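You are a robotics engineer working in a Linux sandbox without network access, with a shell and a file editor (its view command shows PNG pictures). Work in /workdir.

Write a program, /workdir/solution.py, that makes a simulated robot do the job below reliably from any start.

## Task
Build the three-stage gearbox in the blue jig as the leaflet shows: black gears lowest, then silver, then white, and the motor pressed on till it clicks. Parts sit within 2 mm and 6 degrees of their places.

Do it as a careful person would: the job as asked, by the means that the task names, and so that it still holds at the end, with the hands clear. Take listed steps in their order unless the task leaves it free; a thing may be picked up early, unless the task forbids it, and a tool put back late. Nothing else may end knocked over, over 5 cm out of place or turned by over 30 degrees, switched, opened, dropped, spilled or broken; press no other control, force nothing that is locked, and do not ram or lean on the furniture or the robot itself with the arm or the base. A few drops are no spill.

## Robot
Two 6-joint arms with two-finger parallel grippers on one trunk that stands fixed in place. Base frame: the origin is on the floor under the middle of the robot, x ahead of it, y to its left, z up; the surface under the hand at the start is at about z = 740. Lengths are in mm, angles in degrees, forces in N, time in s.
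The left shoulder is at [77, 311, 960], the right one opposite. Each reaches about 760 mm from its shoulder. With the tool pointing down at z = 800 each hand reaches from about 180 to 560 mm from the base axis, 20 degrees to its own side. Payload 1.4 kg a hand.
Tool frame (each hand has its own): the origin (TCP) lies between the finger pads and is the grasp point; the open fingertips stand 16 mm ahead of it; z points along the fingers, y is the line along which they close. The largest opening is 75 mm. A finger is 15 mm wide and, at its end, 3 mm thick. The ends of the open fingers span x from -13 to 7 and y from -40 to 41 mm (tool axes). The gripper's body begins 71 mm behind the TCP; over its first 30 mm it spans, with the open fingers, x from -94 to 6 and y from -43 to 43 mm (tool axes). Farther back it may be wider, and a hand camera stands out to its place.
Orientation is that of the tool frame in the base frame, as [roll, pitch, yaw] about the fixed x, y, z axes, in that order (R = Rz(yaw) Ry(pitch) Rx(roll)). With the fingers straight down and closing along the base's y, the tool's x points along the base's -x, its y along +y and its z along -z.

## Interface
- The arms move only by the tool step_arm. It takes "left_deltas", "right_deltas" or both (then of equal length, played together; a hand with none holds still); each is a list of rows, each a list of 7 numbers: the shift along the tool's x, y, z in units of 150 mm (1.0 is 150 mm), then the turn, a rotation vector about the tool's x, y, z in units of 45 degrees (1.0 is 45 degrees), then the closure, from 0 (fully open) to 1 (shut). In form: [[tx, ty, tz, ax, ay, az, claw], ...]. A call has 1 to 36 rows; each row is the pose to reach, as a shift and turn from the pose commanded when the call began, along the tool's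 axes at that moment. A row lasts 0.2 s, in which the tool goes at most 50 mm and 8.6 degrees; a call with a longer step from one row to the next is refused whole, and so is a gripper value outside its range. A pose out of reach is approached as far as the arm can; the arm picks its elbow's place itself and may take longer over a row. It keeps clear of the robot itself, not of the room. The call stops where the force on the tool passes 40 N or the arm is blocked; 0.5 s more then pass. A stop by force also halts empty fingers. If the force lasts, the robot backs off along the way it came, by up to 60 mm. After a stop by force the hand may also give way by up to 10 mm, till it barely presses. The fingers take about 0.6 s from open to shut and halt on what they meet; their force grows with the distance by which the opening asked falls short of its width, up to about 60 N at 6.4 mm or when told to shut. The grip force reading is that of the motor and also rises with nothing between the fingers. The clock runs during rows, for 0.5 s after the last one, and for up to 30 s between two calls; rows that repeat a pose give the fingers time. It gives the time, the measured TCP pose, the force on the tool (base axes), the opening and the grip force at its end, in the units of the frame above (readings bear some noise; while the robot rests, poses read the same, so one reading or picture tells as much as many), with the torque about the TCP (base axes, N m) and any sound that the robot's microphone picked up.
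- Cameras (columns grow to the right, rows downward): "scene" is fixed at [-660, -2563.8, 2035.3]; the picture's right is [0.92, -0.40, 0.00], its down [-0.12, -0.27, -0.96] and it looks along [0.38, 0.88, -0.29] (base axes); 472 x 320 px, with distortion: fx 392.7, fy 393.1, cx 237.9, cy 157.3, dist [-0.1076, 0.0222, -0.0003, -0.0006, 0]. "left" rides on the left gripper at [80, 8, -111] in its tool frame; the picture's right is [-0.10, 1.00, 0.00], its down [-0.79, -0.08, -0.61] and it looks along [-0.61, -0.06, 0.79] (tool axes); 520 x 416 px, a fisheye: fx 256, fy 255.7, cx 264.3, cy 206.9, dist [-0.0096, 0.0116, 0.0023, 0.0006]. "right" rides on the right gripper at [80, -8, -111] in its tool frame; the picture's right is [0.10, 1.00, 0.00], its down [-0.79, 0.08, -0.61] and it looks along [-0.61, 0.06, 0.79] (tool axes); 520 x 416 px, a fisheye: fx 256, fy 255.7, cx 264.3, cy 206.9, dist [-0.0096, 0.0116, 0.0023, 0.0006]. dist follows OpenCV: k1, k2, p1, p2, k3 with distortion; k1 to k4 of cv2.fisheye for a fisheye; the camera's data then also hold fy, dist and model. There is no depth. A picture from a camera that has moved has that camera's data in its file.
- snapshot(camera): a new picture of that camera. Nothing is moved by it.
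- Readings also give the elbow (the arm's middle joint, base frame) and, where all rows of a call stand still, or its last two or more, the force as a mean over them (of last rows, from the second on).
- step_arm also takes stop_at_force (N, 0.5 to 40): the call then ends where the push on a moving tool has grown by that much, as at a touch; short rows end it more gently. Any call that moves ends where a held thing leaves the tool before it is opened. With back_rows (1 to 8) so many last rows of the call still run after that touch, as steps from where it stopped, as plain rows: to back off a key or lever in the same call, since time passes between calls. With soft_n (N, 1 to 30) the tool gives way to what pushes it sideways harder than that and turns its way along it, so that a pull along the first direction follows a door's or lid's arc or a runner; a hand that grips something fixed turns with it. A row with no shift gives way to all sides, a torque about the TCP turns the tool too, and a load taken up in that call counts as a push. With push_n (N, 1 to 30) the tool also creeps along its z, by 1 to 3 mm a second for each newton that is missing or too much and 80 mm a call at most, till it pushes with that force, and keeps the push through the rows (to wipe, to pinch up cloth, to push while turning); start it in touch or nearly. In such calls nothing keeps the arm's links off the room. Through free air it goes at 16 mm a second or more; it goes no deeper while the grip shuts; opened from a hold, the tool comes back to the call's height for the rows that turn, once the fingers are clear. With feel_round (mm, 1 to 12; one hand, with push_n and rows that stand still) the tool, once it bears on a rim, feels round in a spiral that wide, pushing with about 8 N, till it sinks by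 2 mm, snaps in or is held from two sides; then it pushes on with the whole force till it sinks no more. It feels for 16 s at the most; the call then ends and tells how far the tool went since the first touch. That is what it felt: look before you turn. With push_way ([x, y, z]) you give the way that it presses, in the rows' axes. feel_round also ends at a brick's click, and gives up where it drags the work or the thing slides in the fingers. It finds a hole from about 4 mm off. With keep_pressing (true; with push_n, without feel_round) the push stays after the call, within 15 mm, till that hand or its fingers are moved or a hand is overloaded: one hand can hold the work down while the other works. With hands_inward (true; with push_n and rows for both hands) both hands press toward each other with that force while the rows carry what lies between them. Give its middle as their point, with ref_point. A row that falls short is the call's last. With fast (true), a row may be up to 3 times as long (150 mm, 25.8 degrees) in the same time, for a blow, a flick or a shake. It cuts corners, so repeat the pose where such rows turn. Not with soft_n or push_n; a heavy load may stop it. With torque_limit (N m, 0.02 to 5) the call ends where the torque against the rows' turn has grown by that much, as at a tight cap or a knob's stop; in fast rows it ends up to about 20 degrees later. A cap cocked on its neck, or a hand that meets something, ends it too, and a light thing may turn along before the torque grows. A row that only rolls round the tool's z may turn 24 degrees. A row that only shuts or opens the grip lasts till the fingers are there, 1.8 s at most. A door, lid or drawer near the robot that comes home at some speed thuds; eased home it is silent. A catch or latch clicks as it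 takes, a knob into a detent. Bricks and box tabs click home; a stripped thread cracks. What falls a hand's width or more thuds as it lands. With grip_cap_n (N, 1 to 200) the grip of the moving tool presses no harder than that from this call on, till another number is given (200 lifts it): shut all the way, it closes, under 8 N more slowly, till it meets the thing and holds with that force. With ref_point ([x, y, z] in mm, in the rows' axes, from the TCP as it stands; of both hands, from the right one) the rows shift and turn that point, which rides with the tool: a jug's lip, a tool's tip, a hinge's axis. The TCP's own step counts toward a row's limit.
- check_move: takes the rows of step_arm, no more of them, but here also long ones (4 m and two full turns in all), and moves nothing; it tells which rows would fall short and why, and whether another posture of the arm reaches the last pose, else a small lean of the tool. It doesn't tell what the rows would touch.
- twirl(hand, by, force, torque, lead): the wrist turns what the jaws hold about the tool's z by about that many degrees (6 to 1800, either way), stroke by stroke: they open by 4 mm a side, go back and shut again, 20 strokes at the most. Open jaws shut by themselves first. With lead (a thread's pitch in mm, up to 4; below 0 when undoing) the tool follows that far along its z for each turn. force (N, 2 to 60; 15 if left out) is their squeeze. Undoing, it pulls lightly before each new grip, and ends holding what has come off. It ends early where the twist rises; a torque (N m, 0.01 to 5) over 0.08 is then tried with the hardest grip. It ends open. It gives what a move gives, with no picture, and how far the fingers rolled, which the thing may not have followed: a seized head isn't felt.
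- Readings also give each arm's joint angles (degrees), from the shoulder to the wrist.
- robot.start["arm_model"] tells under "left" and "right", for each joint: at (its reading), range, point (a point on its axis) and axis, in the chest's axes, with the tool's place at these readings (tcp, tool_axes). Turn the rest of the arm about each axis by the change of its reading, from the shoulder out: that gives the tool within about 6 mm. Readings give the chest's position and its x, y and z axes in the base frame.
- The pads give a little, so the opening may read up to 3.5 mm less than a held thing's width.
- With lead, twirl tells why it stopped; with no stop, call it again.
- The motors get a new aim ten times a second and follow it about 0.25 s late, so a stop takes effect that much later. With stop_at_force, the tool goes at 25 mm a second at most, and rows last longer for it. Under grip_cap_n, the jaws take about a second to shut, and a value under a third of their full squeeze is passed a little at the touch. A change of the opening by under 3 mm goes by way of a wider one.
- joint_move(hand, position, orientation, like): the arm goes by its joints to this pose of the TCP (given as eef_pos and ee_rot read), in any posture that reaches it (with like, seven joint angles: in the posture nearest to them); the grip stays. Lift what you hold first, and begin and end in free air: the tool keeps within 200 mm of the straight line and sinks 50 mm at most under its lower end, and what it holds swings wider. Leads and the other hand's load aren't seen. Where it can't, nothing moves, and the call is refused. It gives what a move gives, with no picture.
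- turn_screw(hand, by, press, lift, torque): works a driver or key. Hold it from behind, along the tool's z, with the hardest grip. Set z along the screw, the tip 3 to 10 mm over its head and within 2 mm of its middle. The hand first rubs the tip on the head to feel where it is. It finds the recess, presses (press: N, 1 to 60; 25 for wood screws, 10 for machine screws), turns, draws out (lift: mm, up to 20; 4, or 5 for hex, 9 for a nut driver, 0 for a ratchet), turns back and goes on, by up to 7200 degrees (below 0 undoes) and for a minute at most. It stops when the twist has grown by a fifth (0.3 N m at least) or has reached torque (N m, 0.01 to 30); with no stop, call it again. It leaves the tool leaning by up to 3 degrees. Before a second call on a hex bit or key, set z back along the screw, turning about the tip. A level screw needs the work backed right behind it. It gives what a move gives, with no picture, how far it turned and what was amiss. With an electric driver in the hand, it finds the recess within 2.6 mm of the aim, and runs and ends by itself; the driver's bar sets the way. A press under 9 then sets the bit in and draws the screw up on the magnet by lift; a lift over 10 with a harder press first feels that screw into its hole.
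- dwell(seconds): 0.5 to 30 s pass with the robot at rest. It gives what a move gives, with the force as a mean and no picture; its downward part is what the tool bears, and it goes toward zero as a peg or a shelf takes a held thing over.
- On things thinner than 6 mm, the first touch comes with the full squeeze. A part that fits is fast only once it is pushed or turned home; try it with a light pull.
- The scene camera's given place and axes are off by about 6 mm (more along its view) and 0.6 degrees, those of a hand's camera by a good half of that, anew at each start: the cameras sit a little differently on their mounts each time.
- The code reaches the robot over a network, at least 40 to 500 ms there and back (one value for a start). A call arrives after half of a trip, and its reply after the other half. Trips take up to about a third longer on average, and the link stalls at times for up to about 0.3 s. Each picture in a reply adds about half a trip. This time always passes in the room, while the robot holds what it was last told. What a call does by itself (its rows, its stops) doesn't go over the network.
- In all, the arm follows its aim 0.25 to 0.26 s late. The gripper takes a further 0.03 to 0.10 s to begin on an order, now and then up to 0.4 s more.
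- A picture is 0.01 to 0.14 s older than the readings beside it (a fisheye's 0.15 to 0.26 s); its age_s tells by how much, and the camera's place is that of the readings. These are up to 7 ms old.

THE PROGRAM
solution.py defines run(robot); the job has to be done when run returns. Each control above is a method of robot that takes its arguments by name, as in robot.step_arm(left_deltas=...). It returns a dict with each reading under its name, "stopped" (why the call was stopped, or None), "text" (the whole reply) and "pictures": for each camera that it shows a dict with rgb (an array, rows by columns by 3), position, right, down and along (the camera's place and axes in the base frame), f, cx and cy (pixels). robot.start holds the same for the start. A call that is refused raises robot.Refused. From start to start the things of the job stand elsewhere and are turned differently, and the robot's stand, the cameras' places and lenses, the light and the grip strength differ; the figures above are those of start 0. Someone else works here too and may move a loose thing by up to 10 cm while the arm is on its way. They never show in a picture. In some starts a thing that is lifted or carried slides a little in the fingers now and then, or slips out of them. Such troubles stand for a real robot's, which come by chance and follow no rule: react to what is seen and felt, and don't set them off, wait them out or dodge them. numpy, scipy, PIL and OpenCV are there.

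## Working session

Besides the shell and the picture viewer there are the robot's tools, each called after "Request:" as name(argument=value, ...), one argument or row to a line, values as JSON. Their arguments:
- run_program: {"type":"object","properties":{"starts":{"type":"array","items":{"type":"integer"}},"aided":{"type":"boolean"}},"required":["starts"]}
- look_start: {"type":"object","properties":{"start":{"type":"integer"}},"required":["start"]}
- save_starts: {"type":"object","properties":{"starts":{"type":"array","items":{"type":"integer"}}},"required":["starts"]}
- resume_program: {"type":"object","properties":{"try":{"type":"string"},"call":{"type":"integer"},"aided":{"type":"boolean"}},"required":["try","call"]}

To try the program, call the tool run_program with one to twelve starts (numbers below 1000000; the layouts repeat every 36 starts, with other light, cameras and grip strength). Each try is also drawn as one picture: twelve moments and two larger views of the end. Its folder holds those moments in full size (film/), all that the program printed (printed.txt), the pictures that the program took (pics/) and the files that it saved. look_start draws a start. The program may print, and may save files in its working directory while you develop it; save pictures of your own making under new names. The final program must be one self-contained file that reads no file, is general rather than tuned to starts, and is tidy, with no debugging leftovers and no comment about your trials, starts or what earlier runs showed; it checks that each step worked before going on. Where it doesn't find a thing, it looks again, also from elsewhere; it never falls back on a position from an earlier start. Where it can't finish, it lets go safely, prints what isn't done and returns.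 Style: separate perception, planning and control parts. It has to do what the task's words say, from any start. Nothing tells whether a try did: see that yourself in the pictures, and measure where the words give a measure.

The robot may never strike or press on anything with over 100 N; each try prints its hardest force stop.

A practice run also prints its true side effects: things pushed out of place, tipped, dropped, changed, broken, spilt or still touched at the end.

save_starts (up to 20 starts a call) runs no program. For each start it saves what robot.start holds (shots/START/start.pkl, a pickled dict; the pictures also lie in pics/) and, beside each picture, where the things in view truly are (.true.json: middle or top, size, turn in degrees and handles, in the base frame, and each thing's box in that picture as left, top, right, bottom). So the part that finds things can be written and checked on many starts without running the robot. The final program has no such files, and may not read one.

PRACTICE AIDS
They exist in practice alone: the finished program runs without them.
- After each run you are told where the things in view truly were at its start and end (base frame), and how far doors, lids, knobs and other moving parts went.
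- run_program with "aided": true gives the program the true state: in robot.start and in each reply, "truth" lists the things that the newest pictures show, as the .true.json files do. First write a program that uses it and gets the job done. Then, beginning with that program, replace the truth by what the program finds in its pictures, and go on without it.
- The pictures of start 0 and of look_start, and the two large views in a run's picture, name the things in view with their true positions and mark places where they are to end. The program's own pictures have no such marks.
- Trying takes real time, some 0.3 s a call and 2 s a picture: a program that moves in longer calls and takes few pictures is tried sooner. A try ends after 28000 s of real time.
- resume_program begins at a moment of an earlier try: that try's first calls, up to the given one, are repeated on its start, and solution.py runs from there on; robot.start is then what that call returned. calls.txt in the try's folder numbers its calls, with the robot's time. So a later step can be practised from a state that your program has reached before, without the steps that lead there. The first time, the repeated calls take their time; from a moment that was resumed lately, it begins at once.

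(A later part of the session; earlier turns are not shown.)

```bash
cd /workdir; cat src/23_colours.py src/24_bench.py src/25_search.py
```

```text
# Each material's log brightness, greenness and blueness, and their spreads, balanced on the mat.
COLOURS = {
    'mat': ((-.25, .58, -.23), (.3, .1, .05)),
    'blue': ((.15, .36, .57), (.4, .07, .1)),
    'grey': ((.3, .04, .07), (.25, .06, .05)),
    'cream': ((.87, -.03, -.08), (.13, .04, .03)),
    'paper': ((.75, 0, -.04), (.3, .05, .04)),
    'white': ((.72, 0, -.06), (.3, .06, .04)),
    'silver': ((.22, .04, .01), (.3, .07, .04)),
    'steel': ((-.03, .03, .01), (.36, .07, .04)),
    'glare': ((.8, 0, 0), (.6, .08, .055)),
    'mirror': ((-.3, .25, -.1), (.5, .22, .1)),
    'dark': ((-.7, .04, .01), (.3, .07, .05)),
    'black': ((-1.25, .13, .01), (.4, .13, .08)),
    'black on blue': ((-1.2, .22, .3), (.35, .1, .15)),
    'olive': ((-.52, .06, -.1), (.38, .08, .08)),
    'red': ((-.1, -.45, -.02), (.3, .3, .05)),
}
LOOKS = {'gear': ('black', 'black on blue', 'dark', 'grey', 'silver', 'white'), 'steel': ('steel', 'glare'), 'silver': ('silver', 'glare')}
MAT_COLOUR = (.47, 1, .79)
FLOORS = ('mat', 'cream', 'blue', 'grey')
PLANET_SHADES = {'black': (-9, -0.2), 'silver': (-0.2, 0.88), 'white': (0.7, 9)}


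class Sight:
    """A picture as colours: how well each material fits each pixel, and how well the things
    that are already known explain it."""
    FARTHEST, MOST_GAIN = 520, 3.0

    def __init__(self, picture):
        picture.place()
        self.picture, self.size = picture, picture.rgb.shape[:2]
        pixels = np.mgrid[:self.size[1], :self.size[0]].T.astype(np.float32)
        self.rays = np.float16(picture.rays(pixels))
        self.ground = picture.at_height(pixels[1::3, 1::3], TABLE)
        away = length(self.ground - picture.eye)
        seen = picture.shows(self.ground.reshape(-1, 3), 3).reshape(away.shape)
        red, green, blue = cv2.split(np.float32(picture.rgb[1::3, 1::3]))
        self.mat = seen & (away < min(650, 2.5 * (picture.eye[2] - TABLE))) & (green > 1.4 * red) & (green > 1.1 * blue)
        if self.mat.sum() > 300:
            picture.sensor.mat_colour = np.median(picture.rgb[1::3, 1::3][self.mat], 0)
        red, green, blue = cv2.split(picture.rgb * np.float32(MAT_COLOUR / picture.sensor.mat_colour))
        level = (red + green + blue) / 3
        colours = np.log(level + .08), (green - red) / (level + .12), (blue - green) / (level + .12)
        fits = {material: self.fit(colours, material) for material in COLOURS}
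        fits.update({material: np.max([fits[look] for look in looks], 0) for material, looks in LOOKS.items()})
        self.explained = np.maximum(fits['mat'], np.max(list(fits.values()), 0) - self.MOST_GAIN)
        self.fits = {material: np.float16(fit) for material, fit in fits.items()}
        self.levels, self.blueness = np.float16(colours[0]), np.float16(colours[2])
        self.open = self.enlarged(seen & (away < self.FARTHEST), self.size)

    @staticmethod
    def enlarged(mask, size):
        return cv2.resize(np.uint8(mask), size[::-1], interpolation=cv2.INTER_NEAREST) > 0

    @staticmethod
    def fit(colours, material):
        """The log likelihood of each pixel's colour, with heavy tails."""
        usual, spread = np.float32(COLOURS[material])
        distance = sum(((colour - mean) / sigma) ** 2 for colour, mean, sigma in zip(colours, usual, spread))
        return -3.5 * np.log1p(distance / 4) - np.log(spread).sum()

    def mat_points(self):
        """Points on the table where large stretches of mat are seen."""
        solid = cv2.erode(np.uint8(self.mat), np.ones((2, 2)))
        _, labels, stats, _ = cv2.connectedComponentsWithStats(solid)
        return self.ground[self.mat & (solid > 0) & (stats[labels, cv2.CC_STAT_AREA] > 300)][:, :2]

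    def keep_within(self, table):
        """Leaves out what lies beyond the table."""
        self.open &= self.enlarged(table.margin(self.ground) > 3, self.size)

    def render(self, thing, margin=0):
        """The window of the picture round a thing, and a mask in it for each of its materials."""
        shape = thing.kind.shape
        pixels = self.picture.project(apply(thing.pose, shape.rims))
        low, high = (np.clip(end, 0, self.size[::-1]).astype(int) for end in (pixels.min(0) - margin, pixels.max(0) + margin + 2))
        window = slice(low[1], high[1]), slice(low[0], high[0])
        step = int(np.sqrt(np.prod(high - low) / 6000)) + 1
        rays = np.float32(self.rays[window][step // 2::step, step // 2::step])
        if not rays.size:
            return window, {}
        distance, piece = self.picture.cast(thing, rays.reshape(-1, 3))
        materials = np.array([p.material for p in shape.pieces])
        masks = {m: (np.isfinite(distance) & (materials == m)[piece]).reshape(rays.shape[:2]) for m in set(materials)}
        return window, {m: np.float32(self.enlarged(mask, (high - low)[::-1])) for m, mask in masks.items()}

    def explain(self, thing):
        """Takes a thing as known."""
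        window, masks = self.render(thing, 4)
        for material, mask in masks.items():
            near = cv2.dilate(mask, np.ones((7, 7))) > 0
            if thing.kind in PARTS or thing.kind is LEAFLET:
                self.open[window] &= ~near
            self.explained[window][near] = np.maximum(self.explained[window], self.fits[material][window])[near]

    def gain(self, material, window=np.s_[:, :]):
        """How much better a material fits each pixel than what is known."""
        return np.maximum(self.fits[material][window] - self.explained[window], -self.MOST_GAIN) * self.open[window]

    def match(self, thing, slack):
        """The best gain of a thing's shape within slack pixels of where it is, the number of
        pixels that it covers, and the pixel of its middle there. Its blurred border counts little."""
        middle = self.picture.project(thing.middle())
        if length(thing.middle() - self.picture.eye) > self.FARTHEST + 50:
            return 0.0, 0.0, middle
        window, masks = self.render(thing)
        if not masks or not self.open[window].any():
            return 0.0, 0.0, middle
        core = cv2.blur(sum(masks.values()), (3, 3), borderType=cv2.BORDER_CONSTANT) ** 4
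        masks = {material: mask * core for material, mask in masks.items()}
        wider = tuple(slice(max(w.start - slack, 0), min(w.stop + slack, n)) for w, n in zip(window, self.size))
        scores = sum(cv2.matchTemplate(self.gain(m, wider), mask, cv2.TM_CCORR) for m, mask in masks.items())
        row, column = np.unravel_index(scores.argmax(), scores.shape)
        moved = (wider[1].start + column - window[1].start, wider[0].start + row - window[0].start)
        return scores.max(), (sum(masks.values()) * self.open[window]).sum(), middle + moved

    def surroundings(self, thing):
        """The gain that each pixel close round a thing of one material would have as part of it, if the thing is in view."""
        window, masks = self.render(thing, 8)
        material, mask = next(iter(masks.items()), (None, np.zeros(1)))
        if not mask.any() or length(thing.middle() - self.picture.eye) > self.FARTHEST or self.open[window][mask > 0].mean() < 0.6:
            return []
        return self.gain(material, window)[cv2.dilate(mask, np.ones((11, 11))) > cv2.dilate(mask, np.ones((5, 5)))]

    def shades(self, thing):
        """The shade of each of a thing's pixels. Below zero it is the log brightness of a dark pixel. Above, it
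        grows as the thing is yellower, overexposed, and brighter than the floor, which lies in the same light."""
        window, masks = self.render(thing, int(12 / self.picture.pixel_size(thing.middle())))
        inside = sum(masks.values(), np.zeros_like(self.open[window])) > 0
        floor = np.array([self.fits[material][window] for material in FLOORS])
        around = ~inside & (floor.max(0) > 2)
        inside &= self.open[window]
        if not inside.any():
            return []
        usual = np.array([COLOURS[material][0][0] for material in FLOORS])[floor.argmax(0)]
        light = np.median((self.levels[window] - usual)[around]) if around.any() else 0
        levels, blueness = self.levels[window][inside], np.median(self.blueness[window][inside])
        glare = np.mean(self.picture.rgb[window][inside].max(1) > 245)
        whiteness = levels - np.clip(light, -0.7, 0.2) - 6 * np.clip(blueness, -0.1, 0.04) + 0.6 * np.sqrt(glare)
        return np.where(levels < -0.25, levels, np.maximum(whiteness, 0))

    def blobs(self, materials):
        """The unexplained patches of some materials: their middles, areas and spans, in pixels."""
        better = np.max([self.gain(material) for material in materials], 0) > 1
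        solid = cv2.morphologyEx(np.uint8(better), cv2.MORPH_OPEN, np.ones((3, 3)))
        _, _, stats, middles = cv2.connectedComponentsWithStats(cv2.dilate(solid, np.ones((3, 3))))
        return zip(middles[1:], stats[1:, cv2.CC_STAT_AREA], stats[1:, 2:4].max(1))


class Table:
    """The outline of the mat, as far as it has been seen."""

    def __init__(self):
        self.corners = np.zeros((0, 2))

    def widen(self, points):
        points = np.float32(np.vstack([self.corners, points]))
        if len(points):
            self.corners = cv2.approxPolyDP(cv2.convexHull(points), 2, True)[:, 0]

    def margin(self, points):
        """How far points lie within the outline."""
        sides = np.roll(self.corners, -1, 0) - self.corners
        margins = [(points[..., :2] - corner) @ (side[::-1] * (-1, 1) / length(side)) for corner, side in zip(self.corners, sides)]
        return np.min(margins + [np.full(points.shape[:-1], np.inf)], 0)


class Bench:
    """The things that are known, kept up to date together with the arms' calibrations. A mirage
    is a part that was seen from afar but is not there."""
    UPRIGHT, TILTED, ASKEW = np.array([[6, 6, .3, .3, .3, 12], [6, 6, 1, 3, 3, 15], [6, 6, 3, 10, 10, 15]])
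    LOOSE, SLID = np.array([[2, 2, 3.5, 3, 3, 3], [1, 1, 3, 6, 6, 1]])
    SLACK = np.diag([.2 ** 2] * 3 + [.05 ** 2] * 3)

    def __init__(self):
        self.belief = Belief()
        self.things, self.mirages = [], []
        self.table, self.fallen = Table(), set()

    def add(self, thing, spread):
        self.things.append(thing)
        self.belief.reset(thing, np.diag(np.square(spread)))
        return thing

    def forget(self, thing):
        self.things.remove(thing)
        self.belief.drop(thing)

    def loosen(self, thing, spread):
        """Allows for a thing's having moved by about that twist."""
        self.belief.derive(thing, self.belief.rows((thing, np.eye(6))), np.diag(np.square(spread)))

    def lacks(self, kind):
        return sum(thing.kind is kind for thing in self.things) < kind.count

    def tilts(self, kind):
        """The tilts to reckon with: the rare ones only for a kind of which a part may have fallen."""
        return kind.tilts + kind.fallen_tilts * (kind in self.fallen)

    def loose_parts(self):
        return [thing for thing in self.things if thing.kind in PARTS and not thing.fitted and not thing.holder]

    def hiders(self, picture, thing):
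        """The things that may stand between a camera and a thing, or close behind a gear."""
        way, reach = thing.middle() - picture.eye, 1.4 if thing.kind is PLANET else 1

        def aside(other):
            to = other.middle() - picture.eye
            return length(to - way * np.clip(to @ way / (way @ way), 0, reach)) - other.kind.shape.extent

        return [other for other in self.things if other is not thing and aside(other) < thing.kind.shape.extent]

    def hidden_share(self, eye, part):
        """How much of a part other things hide from a point."""
        rays = apply(part.pose, part.kind.shape.rims) - eye
        hits = [other.kind.shape.cast(apply(inverse(other.pose), eye), rays @ other.pose[:3, :3], 0.5)[0]
                for other in self.things if other is not part]
        return np.mean(np.min(hits, 0) < 1)

    def fits_in(self, thing):
        """Whether a thing would lie on the table, and not inside another one."""
        points = apply(thing.pose, np.vstack([thing.kind.shape.rims, thing.kind.shape.middle]))
        near = [other for other in self.things if other.kind in PARTS + [JIG] and
                length(other.middle() - thing.middle()) < other.kind.shape.extent + thing.kind.shape.extent]
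        return self.table.margin(thing.middle()) > 6 and all(
            other.kind.shape.distance(apply(inverse(other.pose), points)).min() > -4 for other in near)

    def doubts(self, thing):
        """Whether a thing would lie where a mirage was, or is a gear where a housing part may have an ear."""
        eared = [part for part in self.loose_parts() if part.kind.period == 180 and thing.kind is PLANET and PLANET not in self.fallen]
        return (any(other.kind is thing.kind and length(other.middle() - thing.middle()) < 20 for other in self.mirages)
                or any(length((part.middle() - thing.middle())[:2]) < EAR + 14 for part in eared))

    def floor(self, point):
        """The height of the flat surface under a point."""
        heights = [TABLE]
        for thing in self.things:
            if thing.kind in (JIG, KIT_PLATE, TRAY):
                base = next(piece for piece in thing.kind.shape.pieces if isinstance(piece, Box))
                if base.distance(apply(inverse(thing.pose), point) * (1, 1, 0)) <= 0:
                    heights.append(TABLE + base.top)
        return max(heights)

    def floors(self, part):
        """The heights of the flat surfaces under a part."""
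        reach = 0.6 * min(part.kind.shape.radius, 25)
        return {self.floor(part.middle() + way) for way in [0, *reach * turn('z', range(0, 360, 60))[:, :3, 0]]}

    def footing(self, part, spread):
        """The spread of a resting part's pose, widened where there is a step in the floor under it."""
        return np.maximum(spread, np.ptp([*self.floors(part)]) * np.array([0, 0, .6, .3, .3, 0]))

    def seen_from(self, picture, thing):
        """The rows that give a thing's twist relative to a camera."""
        origin = thing.pose[:3, 3]
        return self.belief.rows(*thing.terms(origin), (picture.sensor, -picture.sensor.camera_jacobian(picture, origin)))

    def prior(self, picture, thing):
        return self.belief.spread(self.seen_from(picture, thing)) + self.SLACK

    def fit(self, picture, thing, spread=np.zeros(6)):
        """Fits a thing to a picture, allowing it a further spread, and learns nothing from it."""
        picture.place()
        return fit_edges(picture, thing, self.prior(picture, thing) + np.diag(np.square(spread)), self.hiders(picture, thing))

    def learn(self, picture, thing, fit):
        self.belief.update(self.seen_from(picture, thing), fit.measured, fit.noise)
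        picture.place()

    def observe(self, picture, thing, lenient=False):
        """Fits a thing to a picture and, if the fit is good enough, learns from it."""
        fit = self.fit(picture, thing)
        if fit.good or lenient and fit.fair:
< truncated lines 277-319 >
...place = nudged(place, np.r_[0, -place[1, 3], 0, np.cross(axis, axis * (1, 0, 1)) / RAD])
        thing.place, thing.holder, thing.fitted = place, sensor, False
        level = np.cross((0, 1, 0), tool[2, :3])
        noise = np.diag([.15, .15, .15, .5, 1, .5]) ** 2
        noise[:3, :3] += np.outer(level, level)
        noise[3:, 3:] += 4 ** 2 * np.outer(axis, axis)
        self.belief.derive(thing, rows, noise)

    def allow_slide(self, part, distance):
        """Allows for a held part's having slid up or down by about a distance, and swung about the pads."""
        up = part.holder.present_tool()[2, :3]
        noise = np.diag([.3, .05, .3, .15, 3, .15]) ** 2
        noise[:3, :3] += np.outer(up, up)
        self.belief.derive(part, self.belief.rows((part, np.eye(6))), noise * distance ** 2)

    def touch_floor(self, part, sensor):
        """The fingertips rest on the floor on which a part stands."""
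        corner = Gripper.lowest(sensor.present_tool())
        rows = self.belief.rows(*part.terms(part.pose[:3, 3]), (sensor, -sensor.tool_jacobian(sensor.q, sensor.play, corner)))
        self.belief.update(rows[2:3], np.clip([corner[2] - part.pose[2, 3]], -5, 5), np.eye(1) * 0.3 ** 2)

    def touch(self, part, base, height):
        """A held part has come to rest near a height, which rises and falls with that of its base."""
        origin = part.pose[:3, 3]
        rows = self.belief.rows(*part.terms(origin)) - self.belief.rows(*base.terms(origin))
        if abs(height - origin[2]) < 7:
            self.belief.update(rows[2:3], np.clip([height - origin[2]], -3, 3), np.eye(1) * 0.6 ** 2)

    def put(self, thing, base, offset, spread):
        """A thing lies at an offset from another one, give or take the spread."""
        thing.place, thing.holder, thing.fitted = base.pose @ offset, None, True
        self.belief.derive(thing, self.belief.rows(*base.terms(thing.place[:3, 3])), np.diag(np.square(spread)))


def attitudes(kind, tilts):
    """The ways in which a kind of thing can stand upright or at some tilts, as rotations."""
    upright = [turn('z', yaw) for yaw in kind.yaws(15 if kind.period == 180 else 360)]
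    return upright + [turn('z', way) @ turn('y', tilt) @ turn('z', yaw) for tilt in tilts
                      for way in range(90, 270 if tilt == 90 else 450, 30) for yaw in kind.yaws(45 if kind.period == 180 else 360)]


@dataclass(eq=False)
class Guess:
    """A thing that may lie in a picture, its gain in all pictures, and its gain for each pixel."""
    thing: Thing
    sight: Sight
    gain: float = 0.0
    density: float = 0.0
    rivals: list = None

    @property
    def upright(self):
        return tilt_of(self.thing.pose) < 5


class Finder:
    """Finds things in pictures by trying their shapes on the colours that nothing else explains."""
    LEAST_DENSITY, SURE_SUPPORT, TILT_DOUBT = 0.7, 0.62, 0.9
    ANY_TILT, ELUSIVE = range(15, 91, 15), (PLANET, RINGS[2])

    def __init__(self, bench, pictures):
        self.bench, self.sights = bench, [Sight(picture) for picture in pictures]
        bench.table.widen(np.vstack([sight.mat_points() for sight in self.sights]))
        for sight in self.sights:
            sight.keep_within(bench.table)
        loose = bench.loose_parts()
        for thing in bench.things:
            if thing not in loose:
                self.explain(thing)
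        for part in loose:
            if self.gone(part):
                bench.forget(part)
        for part in bench.loose_parts():
            self.explain(part)

    def explain(self, thing):
        for sight in self.sights:
            sight.explain(thing)

    def gone(self, part):
        """Whether a part is missing from a place that is in plain view."""
        gain = covered = 0
        for sight in self.sights:
            picture = sight.picture
            if length(part.middle() - picture.eye) < 300 and picture.shows(apply(part.pose, part.kind.shape.rims), 5).all():
                match = sight.match(part, int(8 / picture.pixel_size(part.middle())))
                gain, covered = gain + match[0], covered + match[1]
        return covered > 60 and gain < 0.1 * covered

    def rested(self, kind, attitude, picture, pixel):
        """A thing that rests in an attitude with its middle at a pixel."""
        middle = apply(attitude, kind.shape.middle)
        above = middle[2] - apply(attitude, kind.shape.rims)[:, 2].min()
        point = picture.at_height(pixel, TABLE + 3 + above)
        point = picture.at_height(pixel, self.bench.floor(point) + above)
        return Thing(kind, shift(*(point - middle)) @ attitude)

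    def guesses(self, kinds):
        """Lays each kind upright on each patch, and keeps one guess of a kind for each place."""
        materials = {piece.material for kind in kinds for piece in kind.shape.pieces} - {'mirror'}
        options = []
        for sight in self.sights:
            for pixel, area, span in sight.blobs(materials):
                scale = sight.picture.pixel_size(sight.picture.at_height(pixel, TABLE + 15))
                for kind in kinds:
                    if area * scale ** 2 > 0.7 * min(kind.shape.radius, 45) ** 2:
                        gain, covered, middle = sight.match(self.rested(kind, np.eye(4), sight.picture, pixel), span // 2 + 2)
                        if gain > 0.1 * covered > 0:
                            options.append(Guess(self.rested(kind, np.eye(4), sight.picture, middle), sight, gain))
        kept = []
        for guess in sorted(options, key=lambda option: -option.gain):
            thing = guess.thing
            if not any(other.thing.kind is thing.kind and length(other.thing.middle() - thing.middle()) < 10 for other in kept):
                kept.append(guess)
        return kept

    def weigh(self, guess):
        gain, covered = np.sum([sight.match(guess.thing, 2)[:2] for sight in self.sights], 0)
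        guess.gain, guess.density = gain, gain / (covered + 10)

    def try_attitudes(self, guess, choices):
        """The guess in the attitude that fits best, with the next best ones as its rivals."""
        kind, picture = guess.thing.kind, guess.sight.picture
        pixel = picture.project(guess.thing.middle())
        slack = int(0.3 * kind.shape.radius / picture.pixel_size(guess.thing.middle())) + 1
        options = []
        for attitude in choices:
            gain, _, middle = guess.sight.match(self.rested(kind, attitude, picture, pixel), slack)
            options.append(Guess(self.rested(kind, attitude, picture, middle), guess.sight, gain))
        options.sort(key=lambda option: -option.gain)
        options = [o for o in options if o.upright][:2] + [o for o in options if not o.upright][:4]
        for option in options:
            self.weigh(option)
            option.rivals = options
        return max(options, key=lambda option: option.gain * (1 if option.upright else self.TILT_DOUBT))

    def find(self, kinds):
        """Adds the things of those kinds that are seen and not yet known, the surest first. Returns their guesses."""
        kinds = [kind for kind in kinds if self.bench.lacks(kind)]
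        guesses, found = self.guesses(kinds) if kinds else [], []
        for guess in guesses:
            self.weigh(guess)
        while guesses:
            guess = max(guesses, key=lambda option: option.gain)
            guesses.remove(guess)
            kind = guess.thing.kind
            if not self.bench.lacks(kind) or not self.bench.fits_in(guess.thing) or self.bench.doubts(guess.thing):
                continue
            if not guess.rivals:
                guesses.append(self.try_attitudes(guess, attitudes(kind, self.bench.tilts(kind))))
            elif guess.density > self.LEAST_DENSITY and (kind not in self.ELUSIVE or self.stands_out(guess)):
                self.adopt(guess.thing, Bench.UPRIGHT if guess.upright else Bench.ASKEW)
                found.append(guess)
                for other in guesses:
                    if length(other.thing.middle() - guess.thing.middle()) < 100:
                        self.weigh(other)
        return found

    def stands_out(self, guess):
        """Whether a guess has bare floor all round it or sharp edges. A shadow or a gleam has neither."""
        bare = np.concatenate([sight.surroundings(guess.thing) for sight in self.sights] + [[0]])
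        prior, others = np.diag([1.5, 1.5, 1, 1, 1, 1]) ** 2, self.bench.hiders(guess.sight.picture, guess.thing)
        return np.mean(bare < -0.5) > 0.67 or any(
            fit_edges(guess.sight.picture, rival.thing, prior, others).support > 0.65 for rival in guess.rivals)

    def adopt(self, thing, spread):
        thing.shade = np.median(np.concatenate([sight.shades(thing) for sight in self.sights] + [[0]]))
        self.bench.add(thing, self.bench.footing(thing, spread))
        self.explain(thing)

    def find_parts(self):
        return self.find(LARGE_PARTS) + self.find(SMALL_PARTS)

    def find_near(self, former):
        """Adds the part that lies close to where one was, if there is one. Its edges decide how it
        lies, though for a round part they tell that only from above."""
        kind, point, sight, picture = former.kind, former.middle(), self.sights[0], self.sights[0].picture
        things = [self.rested(kind, np.eye(4), picture, picture.project(point))] + [former] * int(former.toppled())
        pixel = max((sight.match(thing, int(18 / picture.pixel_size(point))) for thing in things), key=lambda match: match[0])[2]
        rounds, options = [(attitudes(kind, self.bench.tilts(kind)), Bench.TILTED)], []
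        if kind.period:
            rounds += [(attitudes(kind, tilts), Bench.ASKEW) for tilts in (self.ANY_TILT, kind.fallen_tilts) if tilts]
        elif (picture.eye - point)[2] < 0.9 * length(picture.eye - point):
            rounds = [([turn('z', heading(former.pose[:3, 2])) @ turn('y', 90) if former.toppled() else np.eye(4)], Bench.TILTED)]
        for choices, spread in rounds:
            guess = self.try_attitudes(Guess(self.rested(kind, np.eye(4), picture, pixel), sight), choices)
            rivals = [rival for rival in guess.rivals if rival.gain > 0.8 * guess.gain and rival.density > self.LEAST_DENSITY / 2]
            options += [self.sharpen(variant, Bench.UPRIGHT if rival.upright else spread)
                        for rival in rivals for variant in self.on_each_floor(rival)]
            if any(option[0] > self.SURE_SUPPORT for option in options):
                break
        else:
            if kind.period:
                options.append(self.sharpen(Guess(Thing(kind, former.pose), sight), Bench.TILTED))
        support, part, spread = max(options, key=lambda option: option[0], default=(0, None, None))
        if support and self.bench.fits_in(part):
            self.adopt(part, spread)
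            fit = self.bench.observe(picture, part, part.dark)
            if fit.fair if part.dark else fit.good:
                return part
            self.bench.forget(part)
        return None

    def on_each_floor(self, guess):
        """The guess, moved along its line of sight onto each level of floor that is near."""
        thing, middle = guess.thing, guess.thing.middle()
        ray, foot = middle - guess.sight.picture.eye, apply(thing.pose, thing.kind.shape.rims)[:, 2].min()
        floors = self.bench.floors(thing) if guess.upright else [self.bench.floor(middle)]
        for floor in sorted(floors, key=lambda floor: abs(floor - foot)):
            yield replace(guess, thing=Thing(thing.kind, shift(*ray * (floor - foot) / ray[2]) @ thing.pose))

    def sharpen(self, guess, spread):
        """Turns a guess's ears or pins onto the picture. Returns how well its edges fit, the part and
        the spread. Where the colours are in doubt, only a sure fit counts."""
        bench, picture = self.bench, guess.sight.picture
        part = bench.add(guess.thing, bench.footing(guess.thing, spread))
        fit = bench.fit(picture, part)
        if part.kind.period:
            found = Thing(part.kind, fit.pose)
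            yaw = pin_yaw(picture, found) if part.kind.period == 120 else ear_yaw(picture, found, bench.hiders(picture, part))
            part.place = fit.pose @ turn('z', yaw)
            fit = bench.fit(picture, part)
        bench.forget(part)
        sure = fit.surprise < Fit.MOST_SURPRISE and (guess.density > self.LEAST_DENSITY or fit.support > self.SURE_SUPPORT)
        rests = abs(apply(fit.pose, part.kind.shape.rims)[:, 2].min() - bench.floor(part.middle())) < 7
        return fit.support * sure * (1 if guess.upright else self.TILT_DOUBT * rests * (tilt_of(fit.pose) > 6)), part, spread

    def find_flat(self, kind, material, half_sizes, yaws, offset=0.0):
        """Finds a large thing by the rectangle of its colour on the table, offset along its x."""
        cell, low = 5, np.array([100, -900])
        grid = np.dstack([*np.mgrid[low[0]:1100:cell, low[1]:900:cell], np.full((1000 // cell, 1800 // cell), TABLE + 3)])
        total, weight = np.zeros(grid.shape[:2]), np.full(grid.shape[:2], 0.3)
        for sight in self.sights:
            pixels = np.float32(sight.picture.project(grid))
            total += cv2.remap(sight.gain(material) / Sight.MOST_GAIN, pixels, None, cv2.INTER_NEAREST)
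            weight += cv2.remap(np.float32(sight.open), pixels, None, cv2.INTER_NEAREST)
        reach = int(length(half_sizes) / cell) + 8
        around = np.dstack(np.mgrid[-reach:reach + 1, -reach:reach + 1]) * cell
        options = []
        for yaw in yaws:
            beyond = (abs(around @ turn('z', yaw)[:2, :2]) - half_sizes).max(2)
            pattern = np.float32(np.where(beyond < 0, 1, -1) * (abs(beyond) < 24))
            scores = cv2.filter2D(np.float32(total / weight), -1, pattern, borderType=cv2.BORDER_CONSTANT) / abs(pattern).sum()
            options.append((scores.max(), yaw, low + cell * np.array(np.unravel_index(scores.argmax(), scores.shape))))
        score, yaw, point = max(options, key=lambda option: option[0])
        if score > 0.2:
            thing = self.bench.add(Thing(kind, shift(*point, TABLE) @ turn('z', yaw) @ shift(-offset)), [5, 5, .3, .03, .03, 2])
            for sight in sorted(self.sights, key=lambda sight: length(sight.picture.eye - thing.middle()))[:3]:
                if kind is not LEAFLET:
                    self.bench.observe(sight.picture, thing)
            self.explain(thing)

    def find_fixtures(self, jig):
        """Finds what stands about besides the parts. The kit plate lies square to the jig."""
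        yaw = heading(jig.pose[:3, 0])
        for kind, *description in ((KIT_PLATE, 'cream', (137, 101), yaw + np.arange(-4, 5, 2)),
                                   (TRAY, 'blue', (100, 80), range(0, 180, 3)),
                                   (LEAFLET, 'paper', (70, 210), range(-30, 31, 2), -26)):
            if self.bench.lacks(kind):
                self.find_flat(kind, *description)
```

```bash
cd /workdir; cat src/31_planner.py; sed -n 1,161p src/11_things.py
```

```text
@dataclass
class Plan:
    """Which arm takes a part, and the tool's pose in the part's frame. With a relay the part is
    to be set down at that pose for a better grip; with a stroke it is only raked along by that shift."""
    cost: float
    arm: object
    grasp: np.ndarray
    relay: np.ndarray = None
    stroke: np.ndarray = None


class Planner:
    """Rates hand poses by reach, posture and clearance, and chooses grasps and routes by that."""
    ANGLES, PITCHES = np.arange(0, 360, 10), np.array([-24, -17, -10, 0, 8, 15, 22, 29, 36, 42, 47, 50, 53, 62, 75, 90])
    PICK_GAP, RELEASE_GAP = 14, 8
    LAST_RESORT, OUT_OF_QUESTION = 100, 150

    def __init__(self, bench, arms):
        self.bench, self.arms, self.failed = bench, arms, []
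        self.grasps = {kind: grasp_pose(*np.meshgrid(self.ANGLES, self.PITCHES), kind.grip_height) for kind in PARTS}
        self.fouling = {kind: self.fouls(kind) for kind in PARTS}

    def fouls(self, kind):
        """The cost of each grasp for coming near the part itself elsewhere than at the pads."""
        grasps = shift(z=TABLE + 100) @ self.grasps[kind]
        balls = placed(hand_balls(kind.width + 8), grasps.reshape(-1, 4, 4))
        gap = clearance(balls, [Thing(kind, shift(z=TABLE + 100))], 4).reshape(grasps.shape[:2])
        return np.where(gap > 1.5, (4 - gap) ** 2 / 2, np.inf)

    def obstacles(self, but=None):
        return [thing for thing in self.bench.things if thing is not but and not thing.holder] + [Thing(STAND, np.eye(4))]

    def posture_costs(self, tools, precise, only=None):
        """The cost of tool poses for each arm. Fitting a part wants a bent elbow and a steep view."""
        costs = []
        for arm in [only] if only else self.arms:
            foot = inverse(arm.sensor.foot())
            q, above = arm.chain.solve(foot @ tools), arm.chain.solve(foot @ shift(z=45) @ tools)
            margin = np.minimum(arm.chain.margin(q), arm.chain.margin(above))
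            lean = 180 - tilt_of(tools)
            cost = (q[..., 4] / 30) ** 2 + (q[..., 5] / 65) ** 2 + (np.maximum(22 - margin, 0) / 5) ** 2
            cost += (np.maximum(lean - 38, 0) / 8) ** 2 + (np.maximum(34 - q[..., 2], 0) / 4) ** 2
            cost += (np.arcsin(tools[..., 2, 1].clip(-1, 1)) / RAD / 12) ** 2
            if precise:
                cost += ((lean - 10) / 11) ** 2 + (np.maximum(48 - q[..., 2], 0) / 8) ** 2
            costs.append(np.where(margin > 4, cost, np.inf))
        return np.array(costs)

    def costs(self, tools, part, opening, precise=False, only=None):
        """The cost of tool poses for each arm, with the fingers that far open and the camera's view of them free."""
        costs = self.posture_costs(tools, precise, only)
        worth = costs.min(0) < min(costs.min() + 90, self.OUT_OF_QUESTION)
        crowding = np.full(worth.shape, np.inf)
        if worth.any():
            tools, obstacles, hand = tools[worth], self.obstacles(part), hand_balls(min(opening, Gripper.WIDEST))
            gap = clearance(placed(np.vstack([hand, sweep_balls(part.kind.width, opening)]), tools), obstacles, 2)
            padded = placed(hand, shift(z=4) @ tools)
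            padded[..., 3] += np.clip(4.5 + 0.3 * (Gripper.TIP - hand[:, 2]), 3, 11)
            crowding[worth] = (6 * np.maximum(1 - gap, 0) ** 2 + (clearance(padded, obstacles, 0) / 2.5) ** 2
                               - 2 * clearance(placed(SIGHT_LINE, shift(z=10) @ tools), obstacles, 0)
                               + np.maximum(8 - stand_clearance(tools), 0) ** 2 / 4)
        return costs + crowding

    def discredit(self, tools):
        """The cost of tool poses for being like grasps that have failed."""
        return sum(4 * (length((tools - failed)[..., :3, 3]) < 20) * np.exp(-(length((tools - failed)[..., :3, 0]) / 0.3) ** 2)
                   for failed in self.failed)

    @staticmethod
    def best_turn(kind, costs):
        """For each grasp angle, the least cost over the turns that leave the part looking the same."""
        return np.min([np.roll(costs, -k, -1) for k in range(0, 36, int(kind.period) // 10 or 1)], 0)

    def plan(self, part, goal, handicaps, relays, shunned):
        """The best way to take a part to a goal pose. Each arm has a handicap, and each relay so far makes
        another dearer. A small part in a shunned kind of place is raked along rather than taken there."""
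        kind, grasps = part.kind, self.grasps[part.kind]
        pick = self.costs(part.pose @ grasps, part, kind.width + self.PICK_GAP) + self.fouling[kind]
        pick += (handicaps - handicaps.min())[:, None, None] + self.discredit(part.pose @ grasps)
        fit = self.best_turn(kind, self.costs(shift(z=3) @ goal @ grasps, part, kind.width + self.RELEASE_GAP, True) + self.fouling[kind])
        plans = [self.cheapest(kind, pick + fit)]
        detour = (12 if kind in (SPINDLE, MOTOR) else 6) * (1 + 2 * relays)
        if plans[0].cost > pick.min() + fit.min() + detour:
            plans += self.relays(part, pick, fit, detour)
        if tilt_of(part.pose) > 10 and not min(plan.cost for plan in plans) < pick.min() + 40:
            plans += self.hauls(part, pick, fit, 4 * detour)
        best = min(plans, key=lambda plan: plan.cost)
        places = {'far': best.arm.chain.solve(part.pose @ best.grasp)[2] < Arm.EASY_BEND, 'tight': pick.min() > 15,
                  'walled': pick.min() > 15 and self.bench.floor(part.middle()) > TABLE}
        if kind in SMALL_PARTS and any(places[place] for place in shunned):
            best.cost = self.OUT_OF_QUESTION - 1
        if not best.cost < self.LAST_RESORT:
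            best = min([best] + [self.rake(part, arm) for arm in self.arms], key=lambda plan: plan.cost)
        if not best.cost < self.OUT_OF_QUESTION:
            raise Setback(f'no grasp reaches the {kind.name}')
        return best

    def cheapest(self, kind, costs, relay=None):
        arm, pitch, angle = np.unravel_index(costs.argmin(), costs.shape)
        return Plan(costs.min(), self.arms[arm], self.grasps[kind][pitch, angle], relay)

    def free_spots(self, part):
        """Places on the bare mat with room for a part."""
        spots = np.dstack(np.mgrid[260:680:40, -400:401:40]).reshape(-1, 2)
        balls = np.c_[spots, np.full(len(spots), TABLE + 10), np.zeros(len(spots))]
        room = np.min([other.kind.shape.distance(apply(inverse(other.pose), balls[:, :3] - (0, 0, 8)))
                       for other in self.obstacles(part)], 0)
        return spots[np.minimum(room, self.bench.table.margin(spots) - 30) > part.kind.shape.radius + 22]

    def relays(self, part, pick, fit, detour):
        """Plans that set the part down where another grasp, or the other arm, can take over."""
        kind, grasps = part.kind, self.grasps[part.kind]
        rolled = (np.arange(36)[:, None] + np.arange(36)) % 36

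        def plan_for(spot, there):
            there = there[..., rolled].transpose(2, 0, 1, 3)
            totals = (there + pick).min((1, 2, 3)) + (there + fit).min((1, 2, 3))
            yaw = totals.argmin()
            plan = self.cheapest(kind, there[yaw] + pick, spot @ turn('z', self.ANGLES[yaw]))
            plan.cost = totals[yaw] + detour
            return plan

        spots = [shift(*spot, TABLE) for spot in self.free_spots(part)]
        spots.sort(key=lambda spot: plan_for(spot, self.posture_costs(spot @ grasps, False)).cost)
        return [plan_for(spot, self.costs(spot @ grasps, part, kind.width + self.PICK_GAP)) for spot in spots[:6]]

    def hauls(self, part, pick, fit, detour):
        """Plans that take a toppled part, as it lies, to where it can be taken up better."""
        kind, grasps = part.kind, self.grasps[part.kind]
        lying = shift(*-part.middle()[:2], -self.bench.floor(part.middle()) + TABLE) @ part.pose

        def plan_for(pose, there):
            plan = self.cheapest(kind, there + pick, pose)
            plan.cost += (there + fit).min() + detour
            return plan

        spots = sorted(self.free_spots(part), key=lambda spot: min(length(spot - arm.chain.base[:2]) for arm in self.arms))
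        poses = [shift(*spot) @ turn('z', yaw) @ lying for spot in spots[:60:6] for yaw in self.ANGLES[::3]]
        poses.sort(key=lambda pose: plan_for(pose, self.posture_costs(pose @ grasps, False) + self.fouling[kind]).cost)
        return [plan_for(pose, self.costs(pose @ grasps, part, kind.width + self.PICK_GAP)) for pose in poses[:8]]

    def open_way(self, part, wanted):
        """The heading, near a wanted one, in which a part can be drawn along to where there is room."""
        turns = np.array(sorted(range(-150, 181, 30), key=abs))
        path = [(along, aside, 0) for along in range(4, 66, 2) for aside in np.linspace(-1, 1, 7) * min(3 + along / 2, 22)]
        points = part.middle() + np.einsum('aij,pj->api', turn('z', wanted + turns)[:, :3, :3], path)
        room = np.min([other.kind.shape.distance(apply(inverse(other.pose), points)) for other in self.obstacles(part)], 0)
        return wanted + turns[np.argmin(np.sum(room < 1.5, 1) + abs(turns) / 30)]

    def rake(self, part, arm):
        """The plan that hooks shut fingers over a part's top edge, to draw it nearer, into the open, or onto its foot."""
        outward = part.middle() - arm.chain.base
        way = turn('z', heading(-part.pose[:3, 2]) if tilt_of(part.pose) > 10 else self.open_way(part, heading(-outward)))[:3, 0]
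        rims = apply(part.pose, part.kind.shape.rims)
        hook = rims[np.argmax(rims[:, 2] - 0.3 * rims @ way)] - 2 * way
        pitches, rolls = np.meshgrid(range(0, 76, 3), range(-90, 91, 15))
        tools = shift(*hook) @ turn('z', heading(outward)) @ turn('y', 180 - pitches) @ turn('z', rolls) @ shift(*-Gripper.CORNER)
        costs = self.costs(tools, part, 0, only=arm)[0] + self.posture_costs(shift(*45 * way) @ tools, False, arm)[0] / 4
        best = np.unravel_index(costs.argmin(), costs.shape)
        return Plan(self.LAST_RESORT + costs[best] / 4, arm, inverse(part.pose) @ tools[best], stroke=45 * way)

    def best_pose(self, arm, part, poses, precise):
        """Of some poses for a held part, the one that suits its arm best."""
        costs = self.costs(poses @ inverse(part.place), part, part.kind.width + self.RELEASE_GAP, precise, arm)
        if not costs.min() < self.OUT_OF_QUESTION:
            raise Setback(f'the {part.kind.name} lies badly in the hand')
        return poses[costs.argmin()]

    def spare_pose(self, arm, part):
        """A place on the mat where a held part can be set down."""
        poses = shift(*self.free_spots(part).T, TABLE + 12)[:, None] @ turn('z', self.ANGLES[::2])
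        poses = poses.reshape(-1, 4, 4)
        poses = poses[self.posture_costs(poses @ inverse(part.place), False, arm)[0].argsort()[:200]]
        return shift(z=-12) @ self.best_pose(arm, part, poses, False)

    def view(self, arm, point, distance, roll=0, pitch=10, off_axis=10):
        """A posture whose camera sees a point from a distance, at an angle off the tool's axis."""
        for lean in range(pitch, pitch + 45, 5):
            tool = turn('z', heading(point - arm.chain.base)) @ turn('y', 180 - lean) @ turn('z', -roll)
            seen = arm.sensor.mount[:3, 3] + distance * turn('y', -off_axis)[:3, 2]
            tool = shift(*point) @ tool @ shift(*-seen)
            q = arm.chain.solve(tool)
            if arm.chain.margin(q) > 8 and q[2] > Arm.EASY_BEND and tool[2, 3] > TABLE + 110 and self.gaps(arm, [q, q])[0].min() > 25:
                return q
        return None

    def clear_view(self, arm, part):
        """A posture with a view of a part from above, or from a side if something is in the way."""
        views = [self.view(arm, part.middle(), 230, roll, 5, 22 if roll else 5) for roll in (0, 50, -50, 90, -90)]
        return min((q for q in views if q is not None), default=None, key=lambda q: max(
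            0.1, self.bench.hidden_share((arm.chain.tool(q) @ arm.sensor.mount)[:3, 3], part)))

    def gaps(self, arm, postures):
        """The clearance of an arm and its load along a joint path, and the tool's travel along it."""
        true = [arm.sensor.true_angles(q) for q in postures]
        path = np.vstack([np.linspace(a, b, int(3 * arm.rows_needed(a, b)) + 2) for a, b in zip(true, true[1:])])
        tools = arm.sensor.foot() @ arm.chain.tool(path)
        balls = [hand_balls(round(max(arm.opening, arm.asked_opening)))]
        for part in self.bench.things:
            if part.holder is arm.sensor:
                balls.append(np.pad(apply(part.place, part.kind.shape.rims[::2]), ((0, 0), (0, 1))))
        obstacles = self.obstacles()
        gaps = np.min([clearance(placed(np.vstack(balls), tools), obstacles), stand_clearance(tools) + 15,
                       clearance(arm_balls(arm.chain, path), obstacles)], 0)
        return gaps, np.r_[0, np.cumsum(length(np.diff(tools[:, :3, 3], axis=0)))]

    def route(self, arm, goal):
        """Joint waypoints to a posture that keep clear of everything; the ends may lie close to things."""
        ends = arm.chain.tool(np.array([arm.q, goal]))
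        routes = [[]] + [[arm.chain.solve(arm.raised(end, ends[:, 2, 3].max() + lift - end[2, 3], back)) for end in ends]
                         for lift, back in ((0, 0), (30, 0), (60, 0), (100, 0), (60, 60), (140, 30), (120, 110), (200, 60))]
        options = []
        for waypoints in routes:
            waypoints = [*map(arm.chain.within, waypoints), goal]
            gaps, travel = self.gaps(arm, [arm.q] + waypoints)
            wanted = np.minimum(np.minimum(gaps[0] + 0.2 * travel, gaps[-1] + 0.2 * (travel[-1] - travel)) - 2, 26)
            options.append((np.max(wanted - gaps), waypoints))
            if options[-1][0] <= 0:
                break
        lack, waypoints = min(options, key=lambda option: option[0])
        if lack > 18:
            raise Setback('there is no clear way for the arm')
        return waypoints


EAR, PIN_CIRCLE, PIN_LENGTH, DOWEL_LENGTH = 34.0, 16.0, 9.5, 5.5
PIN_ANGLES = (0.0, 120.0, 240.0)
ALL_FAINT = ('top', 'foot', 'mouth', 'floor', 'flank')


def ears(material, bottom, top, dowel='steel', faint=()):
    """The two ears of a housing part, along x, with their dowels."""
    pieces = [Tube(material, 0, 6.1, bottom, top, x, faint=faint) for x in (-EAR, EAR)]
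    return pieces + [Tube(dowel, 0, 2, top, top + DOWEL_LENGTH, x, faint=ALL_FAINT) for x in (-EAR, EAR) if dowel]


def pinned_disc(top):
    """The disc of the spindle or a carrier, with its three pins."""
    pins = [Tube('steel', 0, 1.8, top, top + PIN_LENGTH - 1, *turn('z', a)[:2, 0] * PIN_CIRCLE, faint=('foot',))
            for a in PIN_ANGLES]
    return [Tube('steel', 0, 21.4, top - 4.5, top, faint=('foot', 'flank')), *pins]


@dataclass(eq=False)
class Kind:
    """A sort of thing.

    Its shape repeats every period degrees about its axis (0: it is round). It is gripped where
    it is width wide, with the fingertips down to grip_height, give or take grip_slack. Besides
    upright, it can rest at the given tilts, and after a fall at some more.
    """
    name: str
    shape: Solid
    period: float
    count: int = 1
    width: float = 0.0
    grip_height: float = 0.0
    grip_slack: float = 0.0
    mass: float = 0.0
    tilts: tuple = ()
    fallen_tilts: tuple = ()

    def yaws(self, step):
        return np.arange(0, self.period or 1, step)


def ring(colour, inner, outer, height, dowel, mass):
    shape = Solid(Tube(colour, inner, outer, 0, height, faint=('crease',)), *ears(colour, 0, height, dowel, ('crease',)))
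    return Kind(f'{colour} ring', shape, 180, 1, 58, 4.5, 3, mass)


JIG = Kind('jig', Solid(Tube('blue', 21.25, 28.7, 9.1, 47.7, faint=('floor',)), *ears('blue', 9.1, 47.7),
                        Box('grey', 62.3, 48.5, 0, 9.1, faint=('foot',))), 180)
KIT_PLATE = Kind('kit plate', Solid(
    Box('cream', 137.5, 101.2, 0, 6, faint=('foot',)),
    Tube('white', 5.4, 11, 6, 35.6, -87, 48.6, ('foot', 'floor', 'flank')),
    Tube('white', 8.9, 17.3, 6, 14, 61, -50.8, ('foot', 'floor', 'flank')),
    Tube('white', 16, 20, 6, 11, -61, -51.5, ALL_FAINT),
    *[Tube('white', 8, 12, 6, 9, x, 48, ALL_FAINT) for x in (0, 87)],
    *[Tube('steel', 0, 5, 6, 7.5, x, y, ALL_FAINT) for x in (-131.5, 131.5) for y in (-95.3, 95.3)]), 360)
TRAY = Kind('tray', Solid(Box('blue', 100, 80, 0, 4, faint=ALL_FAINT),
                          *[Box('blue', 1.5, 80, 4, 12, x, 0, ('foot',)) for x in (-98.5, 98.5)],
                          *[Box('blue', 100, 1.5, 4, 12, 0, y, ('foot',)) for y in (-78.5, 78.5)]), 180)
LEAFLET = Kind('leaflet', Solid(*[Box('paper', 96 - 9 * k, 212, 0, 34 * k + 34, 9 * k, 0, ALL_FAINT) for k in range(8)]), 360)

STAND = Kind('robot stand', Solid(Box('dark', 168, 450, 0, 862)), 360)

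COVER = Kind('cover', Solid(Tube('silver', 13, 28.8, 26.2, 33.5, faint=('crease', 'mouth', 'floor')),
                            Tube('silver', 13, 18, 16, 26.2, faint=ALL_FAINT),
                            Tube('silver', 6, 14.8, 0, 25.5, faint=('top', 'mouth', 'floor')),
                            *ears('silver', 26.2, 33.5, faint=('crease',))), 180, 1, 58, 26, 2.2, 0.08, (15, 62))
BEARING = Kind('bearing', Solid(Tube('silver', 10.15, 12.6, 6.6, 7.4, faint=('foot', 'mouth', 'floor', 'flank')),
                                Tube('red', 6.9, 10.15, 6.6, 7.4, faint=('foot', 'floor', 'flank')),
                                Tube('silver', 4.95, 6.9, 6.6, 7.4, faint=('top', 'foot', 'floor', 'flank')),
                                Tube('mirror', 4.95, 12.6, 0, 6.6, faint=ALL_FAINT)), 0, 1, 26, 3.6, 1.2, 0.02)
SPINDLE = Kind('spindle', Solid(*pinned_disc(50.5), Tube('mirror', 0, 4.9, 0, 46, faint=('top', 'foot'))),
               120, 1, 43, 41, 2.3, 0.09, (70,), (-141, 180))
CARRIER = Kind('carrier', Solid(*pinned_disc(14.2), Tube('mirror', 0, 7.8, 0, 9.7, faint=ALL_FAINT)),
               120, 2, 43, 6.8, 1.6, 0.075, (31,), (-141, 180))
MOTOR = Kind('motor', Solid(Tube('dark', 0, 28.8, 10, 16.8, faint=('crease',)),
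                            Tube('steel', 0, 18.7, 16.8, 23.4, faint=('top', 'foot')),
                            Tube('olive', 0, 18.9, 23.4, 55, faint=('foot',)),
                            Tube('steel', 0, 18.2, 55, 66, faint=('top', 'foot')),
                            Tube('dark', 0, 18.2, 66, 74, faint=('crease',)),
                            Tube('steel', 0, 6, 74, 77.1, faint=('foot', 'flank')),
                            Tube('mirror', 0, 7.8, 0, 10, faint=ALL_FAINT),
                            *ears('dark', 10, 16.8, None, ('crease',))), 180, 1, 38, 29, 4, 0.23, (25, 100))
PLANET = Kind('planet', Solid(Tube('gear', 2.5, 8.2, 0, 9.4, faint=('crease', 'floor'))), 0, 9, 15, 1.5, 2.5, 0.01, (), (90,))
RINGS = [ring('black', 23.1, 28.7, 17.3, 'steel', 0.14), ring('silver', 23.35, 29, 14.8, 'steel', 0.12),
         ring('white', 23.25, 28.9, 15.3, 'white', 0.02)]
LARGE_PARTS, SMALL_PARTS = [COVER, SPINDLE, CARRIER, MOTOR, *RINGS], [BEARING, PLANET]
PARTS = LARGE_PARTS + SMALL_PARTS


@dataclass(eq=False)
class Thing:
    """Something on the bench or in a hand. Its place is in the base frame, or in the tool
    frame of the arm whose Sensor is its holder. Its shade is its log brightness."""
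    kind: Kind
    place: np.ndarray
    holder: object = None
    shade: float = 0.0
    inspected: bool = False
    fitted: bool = False

    @property
    def pose(self):
        return self.holder.present_tool() @ self.place if self.holder else self.place

    @property
    def dark(self):
        return self.kind in (RINGS[0], MOTOR) or self.shade < -0.7

    def middle(self):
        return apply(self.pose, self.kind.shape.middle)

    def highest(self):
        return apply(self.pose, self.kind.shape.rims)[:, 2].max()

    def toppled(self):
        return tilt_of(self.pose) > 45

    def correct(self, twist):
        self.place = nudged(self.place, twist)

    def terms(self, point):
        """Its twist about a point with the errors that the Belief holds, as (member, Jacobian) pairs."""
        own, holder = carried(point - self.pose[:3, 3]), self.holder
        if not holder:
            return [(self, own)]
        return [(self, own @ turned(holder.present_tool())), (holder, holder.tool_jacobian(holder.q, holder.play, point))]


class Gripper:
    """The shape of a hand in its tool frame."""
    TIP, WIDEST = 16.0, 75.0
    CORNER = np.array([5.5, 0, TIP])

    @classmethod
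    def lowest(cls, tool):
        """The lowest point between the fingertips."""
        return min(apply(tool, [cls.CORNER, (-2.5, 0, cls.TIP)]), key=lambda point: point[2])

    @classmethod
    def hides(cls, eye, rays, opening, margin=1.5):
        """How far along each ray from the hand's own camera the hand is met; infinite for a miss."""
        bodies = [box_planes((-97, -85, -200), (7, 85, -68))]
        for side in (-1, 1):
            bodies.append(np.array([[1, 0, 0, 7], [0, 0, 1, cls.TIP], [-.64, 0, .77, 14.2], [0, 0, -1, 70],
                                    [0, -side, 0, -opening / 2], [0, .93 * side, .37, .93 * (opening / 2 + 2) + 5.9]]))
        hits = [clip_rays(planes + (0, 0, 0, margin), eye, rays) for planes in bodies]
        return np.min([np.where(enter < leave, enter, np.inf) for enter, leave in hits], 0)


class Fingertips:
    """The outline of the ends of the wide open fingers, as their own camera sees them."""
    radius, middle = Gripper.WIDEST / 2, Gripper.CORNER

    def outline(self, eye, step):
        lines = [((0, 3.3, -2), (0, .18, -1), 11), ((-11, 0, -.8), (-.36, 0, -.4), 11), ((0, 1, 0), (0, .2, 0), 6)]
        points = np.vstack([np.add(start, np.outer(np.arange(count), way)) for start, way, count in lines])
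        points += Gripper.CORNER + (0, self.radius, 0)
        tangents = np.vstack([np.tile(way, (count, 1)) for _, way, count in lines])
        return np.vstack([points, points * (1, -1, 1)]), np.vstack([tangents, tangents * (1, -1, 1)])
```

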